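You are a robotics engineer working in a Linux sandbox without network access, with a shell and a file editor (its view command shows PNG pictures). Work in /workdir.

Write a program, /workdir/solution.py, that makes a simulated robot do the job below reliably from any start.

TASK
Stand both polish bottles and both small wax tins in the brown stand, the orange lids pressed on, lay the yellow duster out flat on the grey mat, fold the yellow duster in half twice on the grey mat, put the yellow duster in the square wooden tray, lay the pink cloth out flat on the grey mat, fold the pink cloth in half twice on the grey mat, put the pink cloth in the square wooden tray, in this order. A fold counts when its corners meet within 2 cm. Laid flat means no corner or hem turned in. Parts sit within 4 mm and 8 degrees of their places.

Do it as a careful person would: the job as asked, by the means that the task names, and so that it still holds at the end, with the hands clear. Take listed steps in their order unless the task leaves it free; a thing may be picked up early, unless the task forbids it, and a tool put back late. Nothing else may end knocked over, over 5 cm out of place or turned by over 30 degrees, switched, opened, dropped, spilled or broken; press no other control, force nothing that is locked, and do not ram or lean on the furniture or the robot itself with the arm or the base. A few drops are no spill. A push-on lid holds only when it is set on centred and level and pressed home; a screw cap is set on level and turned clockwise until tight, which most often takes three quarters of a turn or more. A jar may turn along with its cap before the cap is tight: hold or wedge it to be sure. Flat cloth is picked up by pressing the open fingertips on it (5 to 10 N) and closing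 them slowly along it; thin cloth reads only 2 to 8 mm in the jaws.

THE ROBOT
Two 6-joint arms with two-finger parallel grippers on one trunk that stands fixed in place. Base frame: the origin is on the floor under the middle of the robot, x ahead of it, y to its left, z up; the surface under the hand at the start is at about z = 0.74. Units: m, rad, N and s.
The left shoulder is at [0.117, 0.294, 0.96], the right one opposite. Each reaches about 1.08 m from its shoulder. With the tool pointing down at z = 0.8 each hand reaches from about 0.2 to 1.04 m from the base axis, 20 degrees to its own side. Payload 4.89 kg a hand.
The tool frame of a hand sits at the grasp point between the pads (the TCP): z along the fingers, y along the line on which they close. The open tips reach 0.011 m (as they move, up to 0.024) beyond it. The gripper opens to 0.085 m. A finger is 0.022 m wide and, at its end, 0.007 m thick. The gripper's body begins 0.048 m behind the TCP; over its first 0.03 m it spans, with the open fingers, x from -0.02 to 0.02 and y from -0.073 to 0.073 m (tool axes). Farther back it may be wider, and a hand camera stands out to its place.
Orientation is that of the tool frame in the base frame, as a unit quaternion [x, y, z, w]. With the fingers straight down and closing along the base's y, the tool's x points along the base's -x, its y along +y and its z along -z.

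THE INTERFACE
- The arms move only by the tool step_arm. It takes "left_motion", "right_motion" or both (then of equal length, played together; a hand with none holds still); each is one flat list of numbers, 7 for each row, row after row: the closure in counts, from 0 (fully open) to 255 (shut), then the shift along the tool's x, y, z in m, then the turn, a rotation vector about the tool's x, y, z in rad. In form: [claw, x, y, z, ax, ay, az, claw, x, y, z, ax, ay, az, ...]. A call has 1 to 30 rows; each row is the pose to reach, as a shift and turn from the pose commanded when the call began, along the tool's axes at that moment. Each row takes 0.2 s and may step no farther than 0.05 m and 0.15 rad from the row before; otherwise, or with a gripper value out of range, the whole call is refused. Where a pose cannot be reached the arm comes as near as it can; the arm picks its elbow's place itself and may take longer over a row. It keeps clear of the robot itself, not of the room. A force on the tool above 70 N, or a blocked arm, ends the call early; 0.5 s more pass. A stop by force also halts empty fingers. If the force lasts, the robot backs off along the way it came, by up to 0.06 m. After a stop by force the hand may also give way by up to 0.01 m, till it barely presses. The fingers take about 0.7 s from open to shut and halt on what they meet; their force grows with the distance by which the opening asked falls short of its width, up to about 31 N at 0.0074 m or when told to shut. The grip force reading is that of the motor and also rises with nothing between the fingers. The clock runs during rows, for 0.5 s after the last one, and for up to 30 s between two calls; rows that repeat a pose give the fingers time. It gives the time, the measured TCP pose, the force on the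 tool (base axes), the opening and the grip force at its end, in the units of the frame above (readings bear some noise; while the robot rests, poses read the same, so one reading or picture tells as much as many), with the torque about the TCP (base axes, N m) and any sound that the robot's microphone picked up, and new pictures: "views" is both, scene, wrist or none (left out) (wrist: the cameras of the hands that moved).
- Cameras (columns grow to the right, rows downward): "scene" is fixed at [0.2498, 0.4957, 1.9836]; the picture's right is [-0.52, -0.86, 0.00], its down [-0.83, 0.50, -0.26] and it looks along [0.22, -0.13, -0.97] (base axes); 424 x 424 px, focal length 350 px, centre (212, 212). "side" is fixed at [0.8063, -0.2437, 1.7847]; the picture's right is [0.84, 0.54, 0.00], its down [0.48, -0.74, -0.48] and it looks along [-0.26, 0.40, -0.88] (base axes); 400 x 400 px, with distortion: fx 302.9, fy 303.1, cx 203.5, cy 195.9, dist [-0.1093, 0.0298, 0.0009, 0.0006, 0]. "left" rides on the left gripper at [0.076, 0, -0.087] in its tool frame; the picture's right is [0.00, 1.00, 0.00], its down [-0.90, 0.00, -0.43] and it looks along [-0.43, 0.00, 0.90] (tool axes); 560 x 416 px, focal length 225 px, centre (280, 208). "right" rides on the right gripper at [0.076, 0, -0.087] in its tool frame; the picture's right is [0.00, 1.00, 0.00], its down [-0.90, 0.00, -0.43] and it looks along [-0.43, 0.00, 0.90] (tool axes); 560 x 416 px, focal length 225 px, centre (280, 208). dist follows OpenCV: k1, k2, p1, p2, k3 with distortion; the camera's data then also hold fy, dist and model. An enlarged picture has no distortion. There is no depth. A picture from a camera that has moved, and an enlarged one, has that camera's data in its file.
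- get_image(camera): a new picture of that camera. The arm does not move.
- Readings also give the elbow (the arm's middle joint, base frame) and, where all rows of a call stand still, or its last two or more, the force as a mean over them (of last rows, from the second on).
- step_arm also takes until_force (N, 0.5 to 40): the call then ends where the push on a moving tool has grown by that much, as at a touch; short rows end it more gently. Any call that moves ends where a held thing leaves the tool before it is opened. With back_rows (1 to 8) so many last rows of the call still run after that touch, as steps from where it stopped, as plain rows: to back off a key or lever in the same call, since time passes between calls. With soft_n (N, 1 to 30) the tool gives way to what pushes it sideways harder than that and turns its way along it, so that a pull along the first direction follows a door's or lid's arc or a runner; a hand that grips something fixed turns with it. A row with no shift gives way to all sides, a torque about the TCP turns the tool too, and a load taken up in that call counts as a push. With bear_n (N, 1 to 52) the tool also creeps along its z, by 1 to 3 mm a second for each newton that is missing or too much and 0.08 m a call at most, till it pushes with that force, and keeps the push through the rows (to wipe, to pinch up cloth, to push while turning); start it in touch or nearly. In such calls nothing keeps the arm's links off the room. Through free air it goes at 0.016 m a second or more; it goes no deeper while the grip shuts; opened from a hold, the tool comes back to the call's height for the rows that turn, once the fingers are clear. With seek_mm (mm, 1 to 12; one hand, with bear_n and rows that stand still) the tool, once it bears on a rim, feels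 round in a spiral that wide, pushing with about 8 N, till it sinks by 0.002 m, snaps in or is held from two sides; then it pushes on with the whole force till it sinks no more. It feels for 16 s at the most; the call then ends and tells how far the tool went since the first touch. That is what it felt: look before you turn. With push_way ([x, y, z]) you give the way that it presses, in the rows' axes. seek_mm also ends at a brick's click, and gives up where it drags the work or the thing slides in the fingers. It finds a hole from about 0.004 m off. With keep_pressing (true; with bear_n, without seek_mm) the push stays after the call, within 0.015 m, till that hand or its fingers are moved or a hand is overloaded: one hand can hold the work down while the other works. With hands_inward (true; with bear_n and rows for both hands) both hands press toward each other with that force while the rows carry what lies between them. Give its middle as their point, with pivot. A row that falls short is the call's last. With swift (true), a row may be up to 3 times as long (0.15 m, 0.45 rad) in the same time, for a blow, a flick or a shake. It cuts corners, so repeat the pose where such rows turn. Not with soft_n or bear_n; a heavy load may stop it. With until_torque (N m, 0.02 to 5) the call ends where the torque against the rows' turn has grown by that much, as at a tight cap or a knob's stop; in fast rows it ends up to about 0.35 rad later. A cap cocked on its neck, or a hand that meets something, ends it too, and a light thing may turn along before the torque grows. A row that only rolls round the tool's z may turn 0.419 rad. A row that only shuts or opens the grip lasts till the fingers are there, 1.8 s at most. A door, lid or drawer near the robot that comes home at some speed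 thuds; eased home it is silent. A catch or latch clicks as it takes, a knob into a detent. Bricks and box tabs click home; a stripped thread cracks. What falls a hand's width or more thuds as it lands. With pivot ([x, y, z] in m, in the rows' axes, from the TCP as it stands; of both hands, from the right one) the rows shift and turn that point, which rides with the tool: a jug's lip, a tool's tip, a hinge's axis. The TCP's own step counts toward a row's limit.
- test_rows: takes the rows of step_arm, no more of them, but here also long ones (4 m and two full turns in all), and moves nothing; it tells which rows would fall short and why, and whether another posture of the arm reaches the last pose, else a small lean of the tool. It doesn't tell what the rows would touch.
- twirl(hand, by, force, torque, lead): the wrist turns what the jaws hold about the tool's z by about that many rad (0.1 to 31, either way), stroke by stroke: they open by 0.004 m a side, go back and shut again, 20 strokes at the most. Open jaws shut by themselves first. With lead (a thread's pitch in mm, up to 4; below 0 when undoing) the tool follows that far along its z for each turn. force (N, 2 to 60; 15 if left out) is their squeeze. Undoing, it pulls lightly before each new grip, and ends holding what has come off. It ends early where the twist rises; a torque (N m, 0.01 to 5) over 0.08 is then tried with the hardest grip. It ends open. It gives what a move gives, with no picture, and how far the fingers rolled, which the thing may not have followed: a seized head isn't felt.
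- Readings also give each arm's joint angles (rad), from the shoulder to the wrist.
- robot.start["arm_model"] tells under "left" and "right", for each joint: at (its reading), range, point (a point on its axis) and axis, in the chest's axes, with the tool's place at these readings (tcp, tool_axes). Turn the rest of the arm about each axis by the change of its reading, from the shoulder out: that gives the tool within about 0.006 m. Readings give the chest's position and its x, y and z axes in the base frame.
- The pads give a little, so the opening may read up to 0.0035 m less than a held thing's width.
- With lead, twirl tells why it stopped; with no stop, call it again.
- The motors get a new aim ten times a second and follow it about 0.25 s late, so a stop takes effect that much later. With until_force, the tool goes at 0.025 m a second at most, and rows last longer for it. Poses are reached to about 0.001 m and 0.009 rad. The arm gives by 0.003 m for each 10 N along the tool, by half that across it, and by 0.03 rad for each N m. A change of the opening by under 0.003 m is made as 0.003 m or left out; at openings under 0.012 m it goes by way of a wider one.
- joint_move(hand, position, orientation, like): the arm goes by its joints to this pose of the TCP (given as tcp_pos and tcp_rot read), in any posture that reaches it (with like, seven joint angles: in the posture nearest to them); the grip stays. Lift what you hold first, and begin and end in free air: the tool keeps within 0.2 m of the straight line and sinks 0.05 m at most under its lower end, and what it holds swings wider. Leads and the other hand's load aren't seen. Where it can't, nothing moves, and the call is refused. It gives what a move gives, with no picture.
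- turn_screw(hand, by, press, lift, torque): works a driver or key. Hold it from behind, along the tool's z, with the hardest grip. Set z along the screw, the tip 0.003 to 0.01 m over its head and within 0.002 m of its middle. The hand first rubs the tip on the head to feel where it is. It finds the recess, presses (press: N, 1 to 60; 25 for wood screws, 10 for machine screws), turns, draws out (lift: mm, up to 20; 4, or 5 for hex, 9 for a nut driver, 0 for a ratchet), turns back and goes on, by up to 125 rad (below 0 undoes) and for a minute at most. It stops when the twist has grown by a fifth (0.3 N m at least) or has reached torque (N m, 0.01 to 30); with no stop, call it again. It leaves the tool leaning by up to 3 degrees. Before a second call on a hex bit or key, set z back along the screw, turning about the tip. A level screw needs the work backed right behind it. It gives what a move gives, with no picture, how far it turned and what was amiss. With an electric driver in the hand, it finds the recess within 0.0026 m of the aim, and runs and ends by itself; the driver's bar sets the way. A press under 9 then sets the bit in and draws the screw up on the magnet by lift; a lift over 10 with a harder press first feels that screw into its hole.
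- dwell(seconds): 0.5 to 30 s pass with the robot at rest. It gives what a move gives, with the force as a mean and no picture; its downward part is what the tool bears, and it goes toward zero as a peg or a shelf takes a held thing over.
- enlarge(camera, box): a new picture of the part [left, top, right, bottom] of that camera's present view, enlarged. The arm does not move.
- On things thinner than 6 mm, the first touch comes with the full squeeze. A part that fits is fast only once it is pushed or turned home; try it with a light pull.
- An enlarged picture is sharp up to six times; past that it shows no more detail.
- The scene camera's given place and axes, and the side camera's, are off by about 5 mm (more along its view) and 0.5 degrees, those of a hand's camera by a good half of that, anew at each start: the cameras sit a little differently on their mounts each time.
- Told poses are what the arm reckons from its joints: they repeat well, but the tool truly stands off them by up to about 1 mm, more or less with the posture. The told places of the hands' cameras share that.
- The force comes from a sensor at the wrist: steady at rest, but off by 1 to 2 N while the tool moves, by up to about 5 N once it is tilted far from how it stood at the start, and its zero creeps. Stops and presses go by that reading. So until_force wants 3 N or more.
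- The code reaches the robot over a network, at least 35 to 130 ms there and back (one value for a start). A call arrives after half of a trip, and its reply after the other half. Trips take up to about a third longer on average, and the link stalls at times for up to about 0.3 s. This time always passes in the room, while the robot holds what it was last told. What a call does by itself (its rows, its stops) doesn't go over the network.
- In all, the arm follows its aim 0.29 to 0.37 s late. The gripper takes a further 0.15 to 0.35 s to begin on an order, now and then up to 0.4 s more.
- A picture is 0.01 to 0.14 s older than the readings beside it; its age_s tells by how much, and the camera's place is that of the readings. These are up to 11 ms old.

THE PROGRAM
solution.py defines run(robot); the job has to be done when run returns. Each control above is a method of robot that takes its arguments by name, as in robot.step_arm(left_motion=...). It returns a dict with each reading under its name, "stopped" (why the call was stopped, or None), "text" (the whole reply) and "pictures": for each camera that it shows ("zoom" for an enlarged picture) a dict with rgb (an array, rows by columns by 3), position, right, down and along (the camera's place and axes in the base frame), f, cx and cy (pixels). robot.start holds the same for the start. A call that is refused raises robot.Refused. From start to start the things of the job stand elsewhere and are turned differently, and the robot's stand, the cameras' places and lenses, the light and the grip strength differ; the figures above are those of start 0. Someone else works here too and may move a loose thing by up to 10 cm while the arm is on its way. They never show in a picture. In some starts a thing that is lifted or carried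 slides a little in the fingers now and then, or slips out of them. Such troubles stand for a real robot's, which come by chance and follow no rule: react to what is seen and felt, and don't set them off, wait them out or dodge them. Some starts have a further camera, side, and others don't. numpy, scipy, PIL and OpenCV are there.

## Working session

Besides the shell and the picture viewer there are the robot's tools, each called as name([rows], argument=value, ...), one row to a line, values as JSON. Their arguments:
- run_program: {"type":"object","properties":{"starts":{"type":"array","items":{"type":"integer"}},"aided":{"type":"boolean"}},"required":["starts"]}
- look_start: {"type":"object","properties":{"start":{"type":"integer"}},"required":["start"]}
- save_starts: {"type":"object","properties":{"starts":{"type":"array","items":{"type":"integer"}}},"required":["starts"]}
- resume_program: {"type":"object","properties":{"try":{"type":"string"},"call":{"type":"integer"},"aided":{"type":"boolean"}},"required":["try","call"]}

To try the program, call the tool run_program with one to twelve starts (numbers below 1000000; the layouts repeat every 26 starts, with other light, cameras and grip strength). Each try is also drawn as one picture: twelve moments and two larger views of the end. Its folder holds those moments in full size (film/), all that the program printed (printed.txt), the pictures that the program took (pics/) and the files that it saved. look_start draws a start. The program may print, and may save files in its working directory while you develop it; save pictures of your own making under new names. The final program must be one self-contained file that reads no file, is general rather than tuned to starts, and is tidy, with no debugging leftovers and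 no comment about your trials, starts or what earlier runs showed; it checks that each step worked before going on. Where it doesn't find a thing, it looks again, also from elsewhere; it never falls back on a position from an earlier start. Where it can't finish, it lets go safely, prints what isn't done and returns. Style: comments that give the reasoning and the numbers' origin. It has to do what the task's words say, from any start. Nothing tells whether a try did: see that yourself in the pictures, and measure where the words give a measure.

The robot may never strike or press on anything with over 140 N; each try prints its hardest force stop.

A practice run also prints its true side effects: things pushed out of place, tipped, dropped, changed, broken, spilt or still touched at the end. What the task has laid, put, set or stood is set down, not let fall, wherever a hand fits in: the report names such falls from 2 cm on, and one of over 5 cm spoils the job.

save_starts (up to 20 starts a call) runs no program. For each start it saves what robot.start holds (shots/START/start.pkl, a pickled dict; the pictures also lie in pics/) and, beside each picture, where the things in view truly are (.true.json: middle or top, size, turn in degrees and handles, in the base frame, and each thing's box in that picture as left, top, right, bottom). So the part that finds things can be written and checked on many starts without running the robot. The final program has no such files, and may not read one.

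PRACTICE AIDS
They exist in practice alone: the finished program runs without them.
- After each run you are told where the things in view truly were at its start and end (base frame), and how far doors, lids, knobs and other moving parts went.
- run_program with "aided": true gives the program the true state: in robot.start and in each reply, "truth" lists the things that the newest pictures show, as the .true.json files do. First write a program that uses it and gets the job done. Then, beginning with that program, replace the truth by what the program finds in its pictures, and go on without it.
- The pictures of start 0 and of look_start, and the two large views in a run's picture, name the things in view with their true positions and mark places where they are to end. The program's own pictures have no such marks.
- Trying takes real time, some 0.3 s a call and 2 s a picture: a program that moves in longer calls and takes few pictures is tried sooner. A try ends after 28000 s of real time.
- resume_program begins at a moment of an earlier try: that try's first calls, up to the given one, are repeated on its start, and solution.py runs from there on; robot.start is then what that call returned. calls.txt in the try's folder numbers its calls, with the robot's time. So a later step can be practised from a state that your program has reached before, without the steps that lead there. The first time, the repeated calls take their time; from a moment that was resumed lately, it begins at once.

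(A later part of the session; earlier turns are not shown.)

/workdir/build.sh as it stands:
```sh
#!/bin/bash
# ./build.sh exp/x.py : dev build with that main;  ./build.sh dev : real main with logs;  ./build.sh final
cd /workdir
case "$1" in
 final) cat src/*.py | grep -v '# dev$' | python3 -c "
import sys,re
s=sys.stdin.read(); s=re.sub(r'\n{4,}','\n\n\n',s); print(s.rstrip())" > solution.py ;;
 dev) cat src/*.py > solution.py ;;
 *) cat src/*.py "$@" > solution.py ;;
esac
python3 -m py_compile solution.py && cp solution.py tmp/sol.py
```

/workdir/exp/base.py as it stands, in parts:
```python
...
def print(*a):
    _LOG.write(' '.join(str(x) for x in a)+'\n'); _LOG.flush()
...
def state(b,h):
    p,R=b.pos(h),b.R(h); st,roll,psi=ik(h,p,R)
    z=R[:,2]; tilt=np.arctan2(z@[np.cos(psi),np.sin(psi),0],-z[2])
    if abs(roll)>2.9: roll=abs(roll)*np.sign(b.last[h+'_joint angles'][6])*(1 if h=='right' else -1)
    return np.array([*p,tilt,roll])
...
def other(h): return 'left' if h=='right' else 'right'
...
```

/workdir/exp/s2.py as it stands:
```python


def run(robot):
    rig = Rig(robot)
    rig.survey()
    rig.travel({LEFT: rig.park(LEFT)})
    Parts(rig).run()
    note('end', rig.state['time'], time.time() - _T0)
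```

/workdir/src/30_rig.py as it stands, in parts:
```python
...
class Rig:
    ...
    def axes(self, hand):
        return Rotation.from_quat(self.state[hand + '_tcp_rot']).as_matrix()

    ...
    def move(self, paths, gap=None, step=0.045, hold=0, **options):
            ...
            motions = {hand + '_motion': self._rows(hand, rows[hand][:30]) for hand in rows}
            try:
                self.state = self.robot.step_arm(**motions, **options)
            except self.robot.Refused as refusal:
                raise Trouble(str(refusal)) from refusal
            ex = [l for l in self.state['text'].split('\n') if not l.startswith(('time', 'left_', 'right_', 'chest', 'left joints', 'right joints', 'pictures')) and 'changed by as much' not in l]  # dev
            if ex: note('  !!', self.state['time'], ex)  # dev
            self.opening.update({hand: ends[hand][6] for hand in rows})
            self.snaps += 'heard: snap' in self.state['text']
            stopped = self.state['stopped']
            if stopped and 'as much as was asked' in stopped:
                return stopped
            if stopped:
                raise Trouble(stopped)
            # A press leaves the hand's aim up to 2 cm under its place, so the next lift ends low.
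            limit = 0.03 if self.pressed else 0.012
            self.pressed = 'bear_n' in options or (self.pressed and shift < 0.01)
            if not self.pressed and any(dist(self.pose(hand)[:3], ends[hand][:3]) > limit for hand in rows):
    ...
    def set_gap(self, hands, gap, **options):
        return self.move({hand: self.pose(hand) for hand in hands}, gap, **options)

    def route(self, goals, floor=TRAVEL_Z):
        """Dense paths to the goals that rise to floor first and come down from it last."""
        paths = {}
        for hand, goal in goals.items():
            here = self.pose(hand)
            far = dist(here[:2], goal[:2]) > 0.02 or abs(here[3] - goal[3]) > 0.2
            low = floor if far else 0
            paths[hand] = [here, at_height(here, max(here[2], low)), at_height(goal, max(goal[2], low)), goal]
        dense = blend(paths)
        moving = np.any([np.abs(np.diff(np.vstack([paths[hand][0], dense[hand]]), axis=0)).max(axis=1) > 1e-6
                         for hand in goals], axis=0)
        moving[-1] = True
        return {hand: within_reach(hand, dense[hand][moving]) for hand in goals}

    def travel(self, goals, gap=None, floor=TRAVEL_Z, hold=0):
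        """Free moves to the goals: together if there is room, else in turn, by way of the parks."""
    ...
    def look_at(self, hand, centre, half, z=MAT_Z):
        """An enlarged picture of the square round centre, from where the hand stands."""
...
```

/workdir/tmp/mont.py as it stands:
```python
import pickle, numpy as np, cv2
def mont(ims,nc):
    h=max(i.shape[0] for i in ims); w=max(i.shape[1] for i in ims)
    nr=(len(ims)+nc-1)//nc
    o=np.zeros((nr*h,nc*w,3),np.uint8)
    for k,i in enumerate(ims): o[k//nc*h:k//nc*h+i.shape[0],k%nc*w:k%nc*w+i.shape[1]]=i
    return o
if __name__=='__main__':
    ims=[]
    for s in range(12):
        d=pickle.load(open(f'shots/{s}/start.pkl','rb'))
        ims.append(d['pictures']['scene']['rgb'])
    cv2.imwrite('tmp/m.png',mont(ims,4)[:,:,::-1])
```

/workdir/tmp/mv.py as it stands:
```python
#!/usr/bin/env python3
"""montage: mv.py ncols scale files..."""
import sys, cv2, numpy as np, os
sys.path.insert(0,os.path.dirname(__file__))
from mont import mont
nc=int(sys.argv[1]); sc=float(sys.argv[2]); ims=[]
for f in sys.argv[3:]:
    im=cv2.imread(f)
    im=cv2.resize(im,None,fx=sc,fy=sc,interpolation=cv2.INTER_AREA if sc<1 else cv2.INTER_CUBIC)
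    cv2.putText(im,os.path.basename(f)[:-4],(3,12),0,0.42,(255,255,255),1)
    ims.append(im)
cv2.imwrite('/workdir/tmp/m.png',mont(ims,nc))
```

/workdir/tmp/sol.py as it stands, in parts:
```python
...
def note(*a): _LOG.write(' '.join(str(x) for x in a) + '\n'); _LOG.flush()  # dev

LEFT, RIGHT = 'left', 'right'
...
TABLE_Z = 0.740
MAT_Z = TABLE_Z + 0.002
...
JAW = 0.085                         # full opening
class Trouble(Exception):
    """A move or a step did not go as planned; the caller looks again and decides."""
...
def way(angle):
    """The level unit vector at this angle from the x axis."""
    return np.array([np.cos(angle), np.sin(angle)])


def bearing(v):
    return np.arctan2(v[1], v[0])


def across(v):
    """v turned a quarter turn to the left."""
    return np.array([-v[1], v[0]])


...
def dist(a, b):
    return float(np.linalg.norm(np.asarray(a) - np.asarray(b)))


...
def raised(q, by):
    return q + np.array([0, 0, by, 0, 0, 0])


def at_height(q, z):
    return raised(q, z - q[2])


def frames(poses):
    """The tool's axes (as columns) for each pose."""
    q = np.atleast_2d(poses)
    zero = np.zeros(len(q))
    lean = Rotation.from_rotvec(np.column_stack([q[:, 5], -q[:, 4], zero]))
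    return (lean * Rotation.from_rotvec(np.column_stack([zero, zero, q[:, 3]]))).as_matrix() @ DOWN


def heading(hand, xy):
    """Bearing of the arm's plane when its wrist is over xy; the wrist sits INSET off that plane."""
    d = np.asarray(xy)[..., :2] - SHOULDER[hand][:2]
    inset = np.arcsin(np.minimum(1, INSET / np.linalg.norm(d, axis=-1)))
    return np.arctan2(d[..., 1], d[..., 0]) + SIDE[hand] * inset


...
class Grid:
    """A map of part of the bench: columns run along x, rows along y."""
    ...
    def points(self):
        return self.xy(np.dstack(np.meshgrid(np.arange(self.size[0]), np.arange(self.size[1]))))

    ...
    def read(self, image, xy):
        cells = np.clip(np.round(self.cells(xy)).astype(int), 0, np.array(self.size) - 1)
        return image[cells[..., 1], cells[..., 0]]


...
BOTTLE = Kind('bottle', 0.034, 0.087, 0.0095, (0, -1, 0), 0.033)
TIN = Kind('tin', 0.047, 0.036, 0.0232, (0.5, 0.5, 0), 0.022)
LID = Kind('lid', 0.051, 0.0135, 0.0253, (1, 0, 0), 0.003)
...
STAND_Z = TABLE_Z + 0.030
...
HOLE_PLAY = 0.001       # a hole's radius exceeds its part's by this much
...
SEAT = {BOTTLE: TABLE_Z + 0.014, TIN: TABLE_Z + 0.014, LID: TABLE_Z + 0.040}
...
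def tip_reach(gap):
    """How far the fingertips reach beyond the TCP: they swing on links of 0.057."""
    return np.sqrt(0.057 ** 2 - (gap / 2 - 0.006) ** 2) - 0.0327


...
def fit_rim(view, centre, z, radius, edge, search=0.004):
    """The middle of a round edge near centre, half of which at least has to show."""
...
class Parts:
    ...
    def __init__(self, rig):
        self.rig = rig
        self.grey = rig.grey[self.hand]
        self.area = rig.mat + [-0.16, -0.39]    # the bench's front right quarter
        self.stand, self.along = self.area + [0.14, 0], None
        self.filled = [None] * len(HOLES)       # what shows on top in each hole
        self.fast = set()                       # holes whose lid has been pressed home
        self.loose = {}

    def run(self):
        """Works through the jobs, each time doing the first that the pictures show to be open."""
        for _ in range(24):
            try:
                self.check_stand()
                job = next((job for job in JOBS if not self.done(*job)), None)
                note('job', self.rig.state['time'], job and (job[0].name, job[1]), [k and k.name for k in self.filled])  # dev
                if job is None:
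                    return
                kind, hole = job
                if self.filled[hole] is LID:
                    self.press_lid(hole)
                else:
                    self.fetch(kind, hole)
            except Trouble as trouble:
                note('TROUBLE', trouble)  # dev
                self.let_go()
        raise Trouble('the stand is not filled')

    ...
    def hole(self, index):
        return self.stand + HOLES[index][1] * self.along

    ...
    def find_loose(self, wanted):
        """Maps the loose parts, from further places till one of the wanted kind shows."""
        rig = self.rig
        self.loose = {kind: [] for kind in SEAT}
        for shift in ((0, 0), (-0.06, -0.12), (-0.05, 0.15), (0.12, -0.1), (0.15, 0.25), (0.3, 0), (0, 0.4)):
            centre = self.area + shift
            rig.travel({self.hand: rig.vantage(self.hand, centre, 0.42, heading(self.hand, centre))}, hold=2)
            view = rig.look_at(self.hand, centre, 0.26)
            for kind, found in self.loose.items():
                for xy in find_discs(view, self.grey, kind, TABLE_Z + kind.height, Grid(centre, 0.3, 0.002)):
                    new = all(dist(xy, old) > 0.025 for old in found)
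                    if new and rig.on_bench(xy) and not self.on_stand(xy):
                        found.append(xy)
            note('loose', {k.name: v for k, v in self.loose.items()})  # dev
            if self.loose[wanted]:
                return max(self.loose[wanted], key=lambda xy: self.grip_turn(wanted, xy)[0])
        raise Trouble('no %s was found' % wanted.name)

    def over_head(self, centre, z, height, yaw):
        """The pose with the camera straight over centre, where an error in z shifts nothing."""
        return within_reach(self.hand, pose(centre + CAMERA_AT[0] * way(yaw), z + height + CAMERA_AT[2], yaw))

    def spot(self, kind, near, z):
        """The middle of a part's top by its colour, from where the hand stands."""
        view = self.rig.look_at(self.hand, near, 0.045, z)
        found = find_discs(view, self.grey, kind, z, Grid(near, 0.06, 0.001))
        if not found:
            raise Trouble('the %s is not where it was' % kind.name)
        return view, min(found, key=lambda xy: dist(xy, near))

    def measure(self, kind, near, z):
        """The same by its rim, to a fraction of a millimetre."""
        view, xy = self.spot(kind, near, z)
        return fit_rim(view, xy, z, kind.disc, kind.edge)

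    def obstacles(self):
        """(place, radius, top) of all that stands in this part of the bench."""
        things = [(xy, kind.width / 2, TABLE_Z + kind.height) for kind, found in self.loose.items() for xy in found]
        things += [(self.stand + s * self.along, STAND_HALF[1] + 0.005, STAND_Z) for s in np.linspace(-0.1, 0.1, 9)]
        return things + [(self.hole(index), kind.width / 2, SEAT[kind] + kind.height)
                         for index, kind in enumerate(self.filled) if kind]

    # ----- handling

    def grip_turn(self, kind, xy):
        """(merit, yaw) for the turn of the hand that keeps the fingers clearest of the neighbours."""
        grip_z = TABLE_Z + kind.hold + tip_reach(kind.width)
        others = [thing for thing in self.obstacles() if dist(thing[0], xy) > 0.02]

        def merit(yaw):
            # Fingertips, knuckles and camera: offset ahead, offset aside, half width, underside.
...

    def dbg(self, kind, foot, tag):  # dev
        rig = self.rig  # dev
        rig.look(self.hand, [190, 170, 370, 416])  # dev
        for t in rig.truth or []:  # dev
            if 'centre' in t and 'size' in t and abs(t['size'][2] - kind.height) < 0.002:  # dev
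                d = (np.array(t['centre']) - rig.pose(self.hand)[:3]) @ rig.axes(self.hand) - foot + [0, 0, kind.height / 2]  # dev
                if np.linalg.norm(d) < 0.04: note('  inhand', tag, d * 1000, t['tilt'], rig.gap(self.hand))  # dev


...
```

```bash
cd /workdir; for s in 100 101 104 105 107; do echo == $s; grep -v '^stand\|^  hole\|^loose\|^mat\|^mount' runs/012_start$s/log.txt | awk '!s[$0]++' | head -48 | cut -c1-330; done
```

```text
== 100
job 43.9 ('bottle', 0) [None, None, None, None]
  inhand picked [-0.5196  0.3578  0.4977] 0 0.0339
  !! 58.7 ['stopped in row 6 (right hand): the held thing left the tool; the commanded pose is now the measured one']
TROUBLE the bottle is not in the fingers
job 61.0 ('bottle', 0) [None, None, None, None]
TROUBLE a rim could not be made out
job 69.8 ('bottle', 0) [None, None, None, None]
job 78.6 ('bottle', 0) [None, None, None, None]
job 87.4 ('bottle', 0) [None, None, None, None]
job 96.1 ('bottle', 0) [None, None, None, None]
job 104.9 ('bottle', 0) [None, None, None, None]
job 113.7 ('bottle', 0) [None, None, None, None]
job 122.4 ('bottle', 0) [None, None, None, None]
job 131.2 ('bottle', 0) [None, None, None, None]
job 140.0 ('bottle', 0) [None, None, None, None]
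job 148.7 ('bottle', 0) [None, None, None, None]
job 157.5 ('bottle', 0) [None, None, None, None]
job 166.2 ('bottle', 0) [None, None, None, None]
job 175.0 ('bottle', 0) [None, None, None, None]
job 183.8 ('bottle', 0) [None, None, None, None]
job 192.5 ('bottle', 0) [None, None, None, None]
job 201.3 ('bottle', 0) [None, None, None, None]
job 210.2 ('bottle', 0) [None, None, None, None]
job 218.9 ('bottle', 0) [None, None, None, None]
job 227.7 ('bottle', 0) [None, None, None, None]
job 236.5 ('bottle', 0) [None, None, None, None]
job 245.3 ('bottle', 0) [None, None, None, None]
job 254.2 ('bottle', 0) [None, None, None, None]
== 101
job 45.5 ('bottle', 0) [None, None, None, None]
  inhand picked [ 0.6286 -0.0996 -0.4982] 0 0.0338
  inhand over [ 0.2231 -0.1447  0.4025] 0 0.0338
  touch -9.83757082316794e-05
job 74.0 ('bottle', 1) ['bottle', None, None, None]
  inhand picked [0.3327 0.0045 0.4983] 0 0.0334
  inhand over [ 0.2479 -0.2449  0.5002] 0 0.0334
  touch -0.0001000631839477295
job 101.7 ('tin', 2) ['bottle', 'bottle', None, None]
TROUBLE the tin is not where it was
job 116.6 ('tin', 2) ['bottle', 'bottle', None, None]
  inhand picked [ 0.0508  0.2521 -0.0005] 0 0.046
  inhand over [ 0.0038 -0.342  -0.2022] 0 0.046
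  touch 0.0003002870682438097
job 143.4 ('tin', 3) ['bottle', 'bottle', 'tin', None]
  inhand picked [0.9073 0.1067 0.0014] 0 0.0467
  inhand over [ 0.0181  0.0898 -0.5   ] 0 0.0467
  touch 9.956570737501558e-05
job 171.3 ('lid', 2) ['bottle', 'bottle', 'tin', 'tin']
  inhand picked [ 0.7744 -0.2298 -0.2542] 0 0.0513
  inhand over [-0.3179 -0.4241  0.2484] 1 0.0513
  touch 0.00020002965962395702
  pressed -0.00019997034037610995
  !! 196.8 ['heard: snap']
job 200.1 ('lid', 2) ['bottle', 'bottle', 'lid', 'tin']
  lid -0.0009281732002719423 [-3.24  0.66 27.38] 1
job 213.3 ('lid', 3) ['bottle', 'bottle', 'lid', 'tin']
  inhand picked [ 0.3468  0.1247 -0.2507] 0 0.0509
  inhand over [ 0.431   0.1035 -2.5514] 0 0.0509
  touch -0.00289968434912391
  pressed -0.003199684349123877
job 243.2 ('lid', 3) ['bottle', 'bottle', 'lid', 'lid']
  !! 252.9 ['heard: snap']
  lid -0.0018281732002719542 [-6.42 -0.65 27.11] 2
  !! 254.0 ['stopped in row 2 (right hand): the held thing left the tool; the commanded pose is now the measured one']
TROUBLE stopped in row 2 (right hand): the held thing left the tool; the commanded pose is now the measured one
job 258.4 None ['bottle', 'bottle', 'lid', 'lid']
end 258.4 356.6574492454529
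== 104
job 43.1 ('bottle', 0) [None, None, None, None]
  inhand picked [-1.0244 -0.4514  0.5052] 0 0.0341
  inhand over [-0.1429  0.4003  0.0034] 0 0.0341
  touch 3.722853965326678e-06
job 68.9 ('bottle', 1) ['bottle', None, None, None]
  inhand picked [0.0255 0.236  0.5002] 0 0.0331
  inhand over [-0.9109 -0.4696 -0.204 ] 0 0.0331
  touch 0.00010079567546761314
job 93.9 ('tin', 2) ['bottle', 'bottle', None, None]
  inhand picked [-0.4787  0.2499  0.0005] 0 0.0463
  inhand over [-0.3018  0.2229 -0.3956] 0 0.0463
  touch -0.00019877231291609565
job 117.6 ('tin', 3) ['bottle', 'bottle', 'tin', None]
  inhand picked [0.0854 0.1632 0.0021] 0 0.0463
  inhand over [-0.3655 -0.074   0.3015] 1 0.0463
  touch 0.00010259656739697309
job 142.4 ('lid', 2) ['bottle', 'bottle', 'tin', 'tin']
  inhand picked [-0.3788 -0.5981 -0.2498] 0 0.0511
  inhand over [-1.4359  0.3915 -0.2504] 0 0.0511
  touch -3.653364387679048e-07
  pressed -0.0006003653364388128
  !! 164.6 ['heard: snap']
job 167.7 ('lid', 2) ['bottle', 'bottle', 'lid', 'tin']
  lid -0.0007281732002719643 [-4.31 -3.09 27.93] 1
  !! 178.4 ['stopped in row 2 (right hand): the held thing left the tool; the commanded pose is now the measured one']
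TROUBLE stopped in row 2 (right hand): the held thing left the tool; the commanded pose is now the measured one
job 182.1 ('lid', 3) ['bottle', 'bottle', 'lid', 'tin']
  inhand picked [-0.2148 -0.0637 -0.2506] 0 0.0511
  inhand over [-0.5994  0.0278  0.15  ] 0 0.0511
  touch 0.00029921652906883534
  pressed -0.00040078347093108757
job 208.8 ('lid', 3) ['bottle', 'bottle', 'lid', 'lid']
  !! 219.9 ['heard: snap']
  lid -0.003828173200271956 [-3.42 -2.75 27.73] 2
  !! 220.9 ['stopped in row 2 (right hand): the held thing left the tool; the commanded pose is now the measured one']
job 225.3 ('lid', 3) ['bottle', 'bottle', 'lid', 'lid']
  lid -0.0019281732002719432 [-4.44 -3.4  28.56] 2
job 239.6 None ['bottle', 'bottle', 'lid', 'lid']
end 239.6 351.11619567871094
== 105
job 44.2 ('bottle', 0) [None, None, None, None]
  inhand picked [ 0.7487 -0.4115  0.4991] 0 0.0337
  inhand over [ 0.2654 -0.6007  0.3999] 0 0.0337
  touch 0.00020022803526775768
job 71.6 ('bottle', 1) ['bottle', None, None, None]
  inhand picked [ 0.6449 -0.1053  0.499 ] 0 0.034
  !! 87.0 ['stopped in row 7 (right hand): the held thing left the tool; the commanded pose is now the measured one']
TROUBLE the bottle is not in the fingers
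job 91.2 ('bottle', 1) ['bottle', None, None, None]
TROUBLE a rim could not be made out
job 100.9 ('bottle', 1) ['bottle', None, None, None]
job 110.6 ('bottle', 1) ['bottle', None, None, None]
job 120.3 ('bottle', 1) ['bottle', None, None, None]
job 130.0 ('bottle', 1) ['bottle', None, None, None]
job 139.7 ('bottle', 1) ['bottle', None, None, None]
TROUBLE the bottle has been moved
job 153.4 ('bottle', 1) ['bottle', None, None, None]
job 163.1 ('bottle', 1) ['bottle', None, None, None]
job 172.8 ('bottle', 1) ['bottle', None, None, None]
job 182.5 ('bottle', 1) ['bottle', None, None, None]
job 192.4 ('bottle', 1) ['bottle', None, None, None]
job 202.1 ('bottle', 1) ['bottle', None, None, None]
job 211.7 ('bottle', 1) ['bottle', None, None, None]
job 221.4 ('bottle', 1) ['bottle', None, None, None]
job 231.1 ('bottle', 1) ['bottle', None, None, None]
job 240.8 ('bottle', 1) ['bottle', None, None, None]
job 250.5 ('bottle', 1) ['bottle', None, None, None]
job 260.2 ('bottle', 1) ['bottle', None, None, None]
job 274.4 ('bottle', 1) ['bottle', None, None, None]
job 284.1 ('bottle', 1) ['bottle', None, None, None]
job 293.8 ('bottle', 1) ['bottle', None, None, None]
job 303.7 ('bottle', 1) ['bottle', None, None, None]
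== 107
job 42.8 ('bottle', 0) [None, None, None, None]
  inhand picked [-0.2545 -0.4845 -0.4987] 0 0.034
  inhand over [-0.4106  0.     -0.501 ] 0 0.034
  touch -0.00029979597234908173
job 68.9 ('bottle', 1) ['bottle', None, None, None]
  inhand picked [ 0.3846 -0.4573 -0.4952] 0 0.034
  inhand over [ 0.3189 -0.3379  0.2014] 0 0.034
  touch 0.00020234186137613186
job 94.4 ('tin', 2) ['bottle', 'bottle', None, None]
  inhand picked [-0.2215  0.2721 -0.    ] 0 0.046
  inhand over [ 0.1596 -0.3569  0.2035] 0 0.046
  touch 9.999999999998899e-05
job 118.2 ('tin', 3) ['bottle', 'bottle', 'tin', None]
  inhand picked [ 0.0238  0.3478 -0.0005] 0 0.0468
  !! 131.7 ['stopped in row 11 (right hand): the held thing left the tool; the commanded pose is now the measured one']
TROUBLE the tin is not in the fingers
job 136.4 ('tin', 3) ['bottle', 'bottle', 'tin', None]
TROUBLE no tin was found
job 159.7 ('tin', 3) ['bottle', 'bottle', 'tin', None]
job 183.0 ('tin', 3) ['bottle', 'bottle', 'tin', None]
job 206.4 ('tin', 3) ['bottle', 'bottle', 'tin', None]
job 229.7 ('tin', 3) ['bottle', 'bottle', 'tin', None]
job 253.1 ('tin', 3) ['bottle', 'bottle', 'tin', None]
job 276.6 ('tin', 3) ['bottle', 'bottle', 'tin', None]
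job 299.9 ('tin', 3) ['bottle', 'bottle', 'tin', None]
job 323.3 ('tin', 3) ['bottle', 'bottle', 'tin', None]
job 346.8 ('tin', 3) ['bottle', 'bottle', 'tin', None]
job 370.2 ('tin', 3) ['bottle', 'bottle', 'tin', None]
job 393.6 ('tin', 3) ['bottle', 'bottle', 'tin', None]
job 416.9 ('tin', 3) ['bottle', 'bottle', 'tin', None]
job 440.4 ('tin', 3) ['bottle', 'bottle', 'tin', None]
job 463.9 ('tin', 3) ['bottle', 'bottle', 'tin', None]
job 487.2 ('tin', 3) ['bottle', 'bottle', 'tin', None]
job 510.7 ('tin', 3) ['bottle', 'bottle', 'tin', None]
job 534.1 ('tin', 3) ['bottle', 'bottle', 'tin', None]
job 557.6 ('tin', 3) ['bottle', 'bottle', 'tin', None]
job 581.0 ('tin', 3) ['bottle', 'bottle', 'tin', None]
```

```bash
cd /workdir
ls runs/012_start100/pics | sed -n '29,44p' | tr '\n' ' '; python3 tmp/mv.py 3 1 $(ls runs/012_start100/pics/*.png | tail -2) $(ls runs/012_start105/pics/*.png | tail -2) $(ls runs/012_start107/pics/*.png | tail -8 | head -2)
```

```text
030_right.json 030_right.png 032_right.json 032_right.png 035_right.json 035_right.png 038_zoom.json 038_zoom.png 041_zoom.json 041_zoom.png 043_zoom.json 043_zoom.png 045_zoom.json 045_zoom.png 049_zoom.json 049_zoom.png 
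```

View /workdir/tmp/m.png

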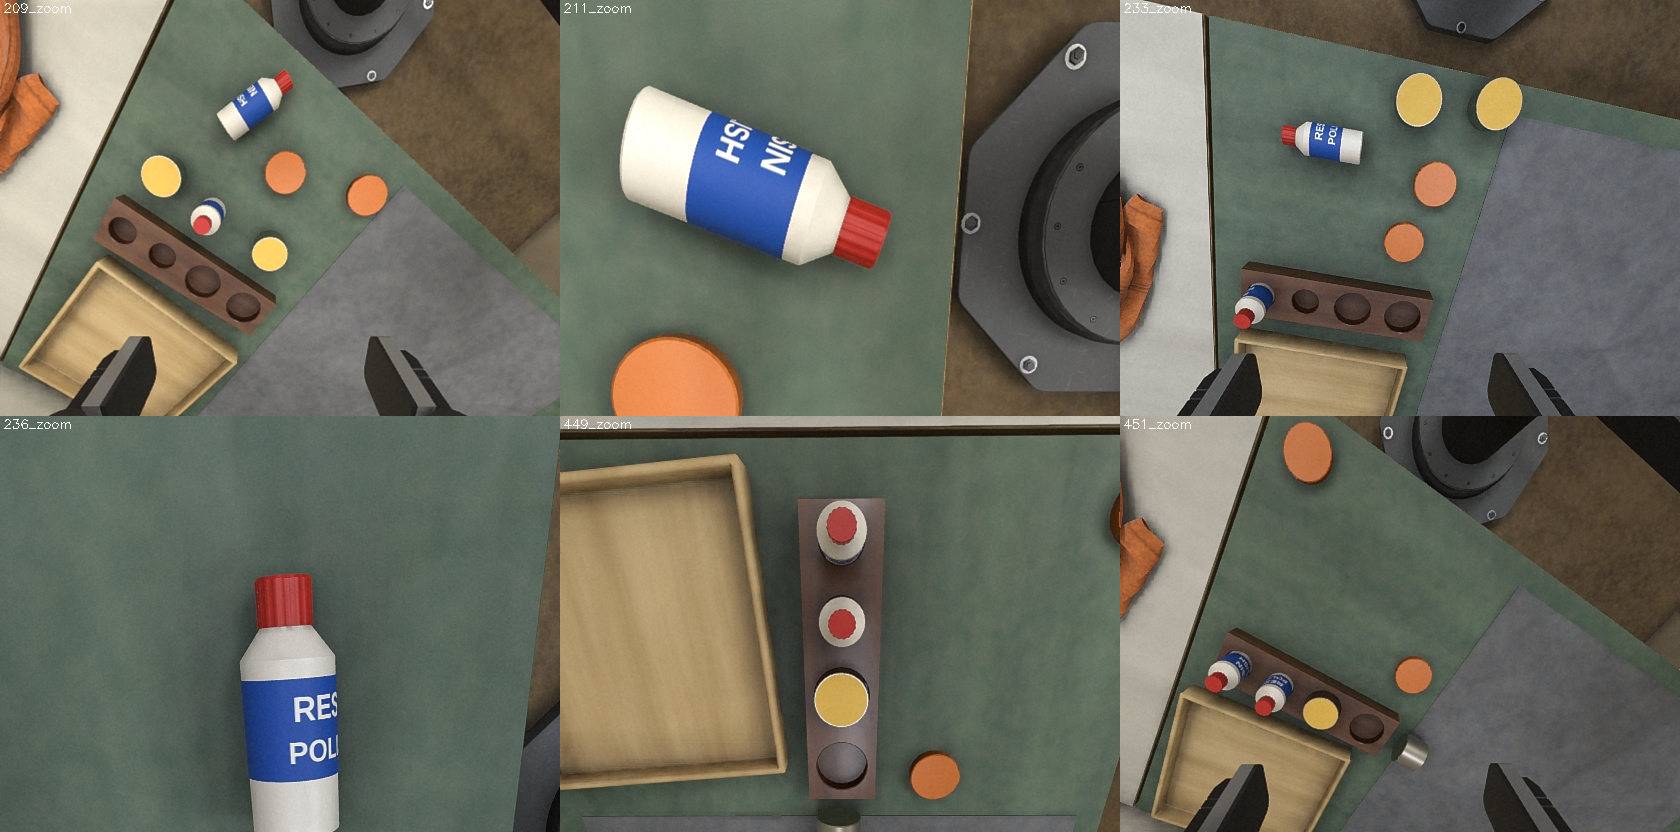

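```bash
cd /workdir && python3 - <<'EOF'
p='src/30_rig.py'; s=open(p).read()
s=s.replace("""            self.snaps += 'heard: snap' in self.state['text']
""","""            self.snaps += any('snap' in line for line in self.state['text'].split('\\n') if 'heard' in line)
""")
s=s.replace("""    def route(self, goals""","""    def withdraw(self, goals):
        \"\"\"Takes empty hands away. Leaving a pressed thing can be told as its loss, which is no matter.\"\"\"
        try:
            self.move(goals)
        except Trouble:
            self.move(goals)

    def route(self, goals""")
open(p,'w').write(s)

p='src/40_parts.py'; s=open(p).read()
a=s.index("    # ----- handling"); b=s.index("    def dbg(")
s=s[:a]+'''    def room(self, kind, xy, yaw, spread):
        """For the hand with this part at each xy and yaw: the level gap between each of its
        members and each obstacle, and the height of the part's foot at which one passes the other."""
        grip = kind.hold + tip_reach(kind.width)
        # Part, fingertips, knuckles, camera: offset ahead, offset aside, radius, underside over the foot.
        members = np.array([(0, 0, kind.width / 2, 0), (-0.08, 0, 0.035, grip + 0.06)]
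                           + [(0, s * (kind.width / 2 + spread), 0.011, kind.hold) for s in (-1, 1)]
                           + [(0, s * 0.055, 0.018, grip + 0.015) for s in (-1, 1)])
        things = np.array([(*place, radius, top) for place, radius, top in self.obstacles()])
        ahead = way(np.atleast_1d(yaw))
        places = (np.reshape(xy, (-1, 1, 2)) + members[:, :1] * ahead.T[:, None]
                  + members[:, 1:2] * across(ahead).T[:, None])
        gaps = np.linalg.norm(places[:, :, None] - things[:, :2], axis=-1) - members[:, 2:3] - things[:, 2]
        return gaps, things[:, 3] - members[:, 3:]

    # ----- handling

    def grip_turn(self, kind, xy):
        """The turn of the hand that keeps it clearest of the neighbours."""
        yaws = heading(self.hand, xy) + np.linspace(-1.8, 1.8, 37)
        gaps, passes = self.room(kind, xy, yaws, 0.012)
        room = np.where(passes > TABLE_Z, gaps, 1)[:, 1:].min(axis=(1, 2))
        return yaws[np.argmax(np.minimum(room, 0.02) - 0.002 * np.abs(yaws - np.pi / 2))]

    def pick(self, kind, xy):
        """Grips the part and returns its place, and that of its foot in the tool's axes."""
        rig, hand = self.rig, self.hand
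        top = TABLE_Z + kind.height
        self.loose[kind] = [place for place in self.loose[kind] if dist(place, xy) > 0.02]
        yaw = self.grip_turn(kind, xy)
        rig.travel({hand: self.over_head(xy, top, 0.24 - kind.height * 0.8, yaw)}, floor=0.89, hold=2)
        xy = self.measure(kind, xy, top)
        rig.move({hand: [at_height(pose(xy, 0, yaw), rig.pose(hand)[2]), pose(xy, top + 0.035, yaw)]},
                 kind.width + 0.016, hold=2)
        # One more look just before the fingers go down, since someone may have moved it meanwhile.
        if dist(self.spot(kind, xy, top)[1], xy) > 0.007:
            raise Trouble('the %s has been moved' % kind.name)
        if rig.move({hand: pose(xy, TABLE_Z + kind.hold + tip_reach(kind.width), yaw)}, step=0.005, until_force=6):
            raise Trouble('the fingers met something on the way down')
        rig.set_gap([hand], kind.width - 0.012, hold=1)
        self.check_grip(kind)
        foot = (np.r_[xy, TABLE_Z] - rig.pose(hand)[:3]) @ rig.axes(hand)
        return xy, foot * [1, 0, 1]     # the jaws have centred it

    def check_grip(self, kind):
        if not -0.005 < self.rig.gap(self.hand) - kind.width < 0.002:
            raise Trouble('the %s is not in the fingers' % kind.name)

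    def holding(self, foot, xy, z, yaw):
        """The pose that has the held part's foot at xy and z."""
        q = pose(xy, z, yaw)
        return q - np.r_[frames(q)[0] @ foot, 0, 0, 0]

    def carry(self, kind, foot, goal, yaw):
        """Takes the held part over the goal, round tall things and 12 mm above the others: a
        bottle that drops from much higher falls over."""
        here = self.rig.pose(self.hand)
        best = (np.inf, None)
        for via in Grid((here[:2] + goal) / 2, 0.135, 0.03).points().reshape(-1, 2):
            line = np.vstack([np.linspace(here[:2], via, 25), np.linspace(via, goal, 25)])
            run = np.r_[0, np.cumsum(np.linalg.norm(np.diff(line, axis=0), axis=1))]
            yaws = np.interp(run, [0, 0.7 * run[-1] + 1e-6], [here[3], yaw])
            gaps, passes = self.room(kind, line, yaws, 0.004)
            needed = np.where(gaps < 0.008, passes, 0).max(axis=(1, 2)).clip(MAT_Z) + 0.012
            heights = (needed - 2 * np.abs(run[:, None] - run)).max(axis=1)     # ramps, not steps
            cost = np.sum((heights[1:] - TABLE_Z) * np.diff(run))
            if cost < best[0] and self.rig.on_bench(via):
                best = (cost, np.column_stack([line, heights, yaws]))
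        path = [self.holding(foot, p[:2], p[2], p[3]) for p in best[1]]
        self.rig.move({self.hand: thin_out(path, 0.018)}, step=0.025, hold=1)
        self.check_grip(kind)

    def fetch(self, kind, hole):
        rig, hand = self.rig, self.hand
        yaw = bearing(self.along)   # the jaws close across the stand, where nothing is beside them
        rim = SEAT[TIN] + TIN.height if kind is LID else STAND_Z
        rig.travel({hand: self.over_head(self.hole(hole), rim, 0.2, yaw)}, floor=0.88, hold=2)
        if kind is LID:
            goal = self.measure(TIN, self.hole(hole), rim)
        else:
            goal = fit_rim(rig.look_at(hand, self.hole(hole), 0.04, rim), self.hole(hole), rim,
                           kind.width / 2 + HOLE_PLAY, (-0.33, -0.33, -0.33), 0.006)
        origin, foot = self.pick(kind, min(self.find_loose(kind), key=lambda xy: dist(xy, goal)))
        self.dbg(kind, foot, 'picked')  # dev
        picked_yaw, snaps = rig.pose(hand)[3], rig.snaps
        self.carry(kind, foot, goal, yaw)
        self.dbg(kind, foot, 'over')  # dev
        if not self.seat(kind, self.holding(foot, goal, SEAT[kind], yaw)):
            # It has shifted in the fingers, or the stand has; set it down and begin afresh.
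            self.carry(kind, foot, origin, picked_yaw)
            rig.move({hand: self.holding(foot, origin, TABLE_Z - 0.01, picked_yaw)}, step=0.003, until_force=4)
        self.let_go()
        if rig.snaps > snaps:
            self.snapped.add(hole)

    def seat(self, kind, home):
        """Lowers the held part till it is home, feeling round if it lands on the rim."""
        rig, hand = self.rig, self.hand
        touched = rig.move({hand: raised(home, -0.006)}, step=0.002, until_force=4)
        self.check_grip(kind)
        note('  touch', bool(touched), rig.pose(hand)[2] - home[2])  # dev
        if touched and kind is LID:
            # A lid goes on with about 10 N; the fingers would slide on it at twice that.
            rig.move({hand: rig.pose(hand)}, hold=8, bear_n=12)
            note('  pressed', rig.pose(hand)[2] - home[2])  # dev
        if touched and rig.pose(hand)[2] > home[2] + 0.005:
            rig.move({hand: rig.pose(hand)}, hold=4, bear_n=12 if kind is LID else 8, seek_mm=5)
            note('  sought', rig.pose(hand)[:3] - home[:3])  # dev
        if touched and rig.pose(hand)[2] < home[2] + 0.005:
            return True
        rig.move({hand: at_height(rig.pose(hand), home[2] + 0.045)}, step=0.02)
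        return False

    def press_lid(self, hole):
        """Presses a lid with both fingertips. It is home once it lies low and has snapped, or
        has taken more than the 30 N that a push fit needs at most."""
        rig, hand = self.rig, self.hand
        top, yaw, gap = SEAT[LID] + LID.height, bearing(self.along), 0.025
        rig.travel({hand: self.over_head(self.hole(hole), top, 0.18, yaw)}, gap, floor=0.88, hold=2)
        home = pose(self.measure(LID, self.hole(hole), top), top + tip_reach(gap), yaw)
        rig.move({hand: [at_height(home, rig.pose(hand)[2]), raised(home, 0.02)]})
        if rig.move({hand: raised(home, -0.006)}, step=0.002, until_force=4):
            snaps = rig.snaps
            for force in (20, 32, 42):
                rig.move({hand: rig.pose(hand)}, hold=10, bear_n=force)
                note('  lid', rig.pose(hand)[2] - home[2], rig.force(hand), rig.snaps)  # dev
                if rig.snaps > snaps or hole in self.snapped:
                    break
            if rig.pose(hand)[2] < home[2] + 0.002:
                self.fast.add(hole)
        rig.withdraw({hand: raised(home, 0.07)})

    def let_go(self):
        """Opens just enough to be clear of what is between the fingers and leaves straight up."""
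        rig, hand = self.rig, self.hand
        if rig.pose(hand)[2] < 0.88:
            rig.set_gap([hand], min(JAW, max(rig.gap(hand) + 0.014, rig.opening[hand] + 0.026)))
            rig.withdraw({hand: at_height(rig.pose(hand), 0.89)})

'''+s[b:]
s=s.replace("""                return max(self.loose[wanted], key=lambda xy: self.grip_turn(wanted, xy)[0])""","""                return self.loose[wanted]""")
s=s.replace("""        self.fast = set()                       # holes whose lid has been pressed home
""","""        self.snapped = set()                    # holes whose lid was heard to snap on
        self.fast = set()                       # holes whose lid has been pressed and felt to be home
""")
s=s.replace("for _ in range(24):","for _ in range(16):")
open(p,'w').write(s)
p='src/10_arms.py'; s=open(p).read()
s+='''

def thin_out(path, step):
    """Waypoints along the same path, evenly spaced; a radian of turn counts as 0.15 m."""
    path = np.array(path)
    run = np.r_[0, np.cumsum(np.linalg.norm(np.diff(path[:, :4], axis=0) * [1, 1, 1, 0.15], axis=1))]
    marks = np.linspace(0, run[-1], int(run[-1] / step) + 2)
    return np.column_stack([np.interp(marks, run, column) for column in path.T])
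'''
open(p,'w').write(s)
EOF
./build.sh exp/s2.py; cat > tmp/t4.py <<'EOF'
import sys,pickle,time; sys.path.insert(0,'tmp')
from sol import *
class R:
    grey={RIGHT:0}; mat=np.array([0.605,0.405])
    def pose(s,h): return pose((0.403,0.02),0.797,0.5)
    def on_bench(s,x): return Rig.on_bench(s,x)
    def move(s,p,**k): print(p[RIGHT])
    def gap(s,h): return 0.034
P=Parts(R()); P.stand=np.array([0.59,-0.006]); P.along=way(np.pi/2)
P.loose={BOTTLE:[np.array([0.405,-0.044])],TIN:[np.array([0.389,0.098]),np.array([0.46,-0.109])],LID:[np.array([0.504,-0.019])]}
print(P.grip_turn(BOTTLE,np.array([0.403,0.02])))
T=time.time(); P.carry(BOTTLE,np.array([0,0,0.057]),P.hole(0),np.pi/2); print(time.time()-T)
EOF
python3 tmp/t4.py
```

```text
1.5660934657970382
[[ 0.403   0.02    0.8248  0.5     0.      0.    ]
 [ 0.4119  0.0111  0.8248  0.5824  0.      0.    ]
 [ 0.4175  0.0056  0.8118  0.6337  0.      0.    ]
 [ 0.4264 -0.0032  0.811   0.7159  0.      0.    ]
 [ 0.4353 -0.0121  0.811   0.7983  0.      0.    ]
 [ 0.4442 -0.0209  0.811   0.8807  0.      0.    ]
 [ 0.4529 -0.0296  0.8126  0.9613  0.      0.    ]
 [ 0.4587 -0.0353  0.8248  1.0142  0.      0.    ]
 [ 0.4676 -0.0442  0.8248  1.0966  0.      0.    ]
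 [ 0.4765 -0.053   0.8248  1.1789  0.      0.    ]
 [ 0.4854 -0.0619  0.8248  1.2613  0.      0.    ]
 [ 0.4939 -0.0704  0.8233  1.3401  0.      0.    ]
 [ 0.4999 -0.0763  0.812   1.3951  0.      0.    ]
 [ 0.5088 -0.0851  0.812   1.4775  0.      0.    ]
 [ 0.5192 -0.0895  0.8146  1.554   0.      0.    ]
 [ 0.5267 -0.0912  0.8299  1.5708  0.      0.    ]
 [ 0.5384 -0.0939  0.839   1.5708  0.      0.    ]
 [ 0.5556 -0.0978  0.839   1.5708  0.      0.    ]
 [ 0.5728 -0.1017  0.839   1.5708  0.      0.    ]
 [ 0.59   -0.1056  0.839   1.5708  0.      0.    ]]
0.027664661407470703
```

```bash
cd /workdir
python3 tmp/st.py
```

```text
0.35242676734924316 0.8758083 0.752824342623353
0.3029935359954834 0.86165625 0.7417647603973746
0.3233363628387451 0.77800995 0.7421604951024054
0.3063974380493164 0.81479985 0.7377043293565512
```

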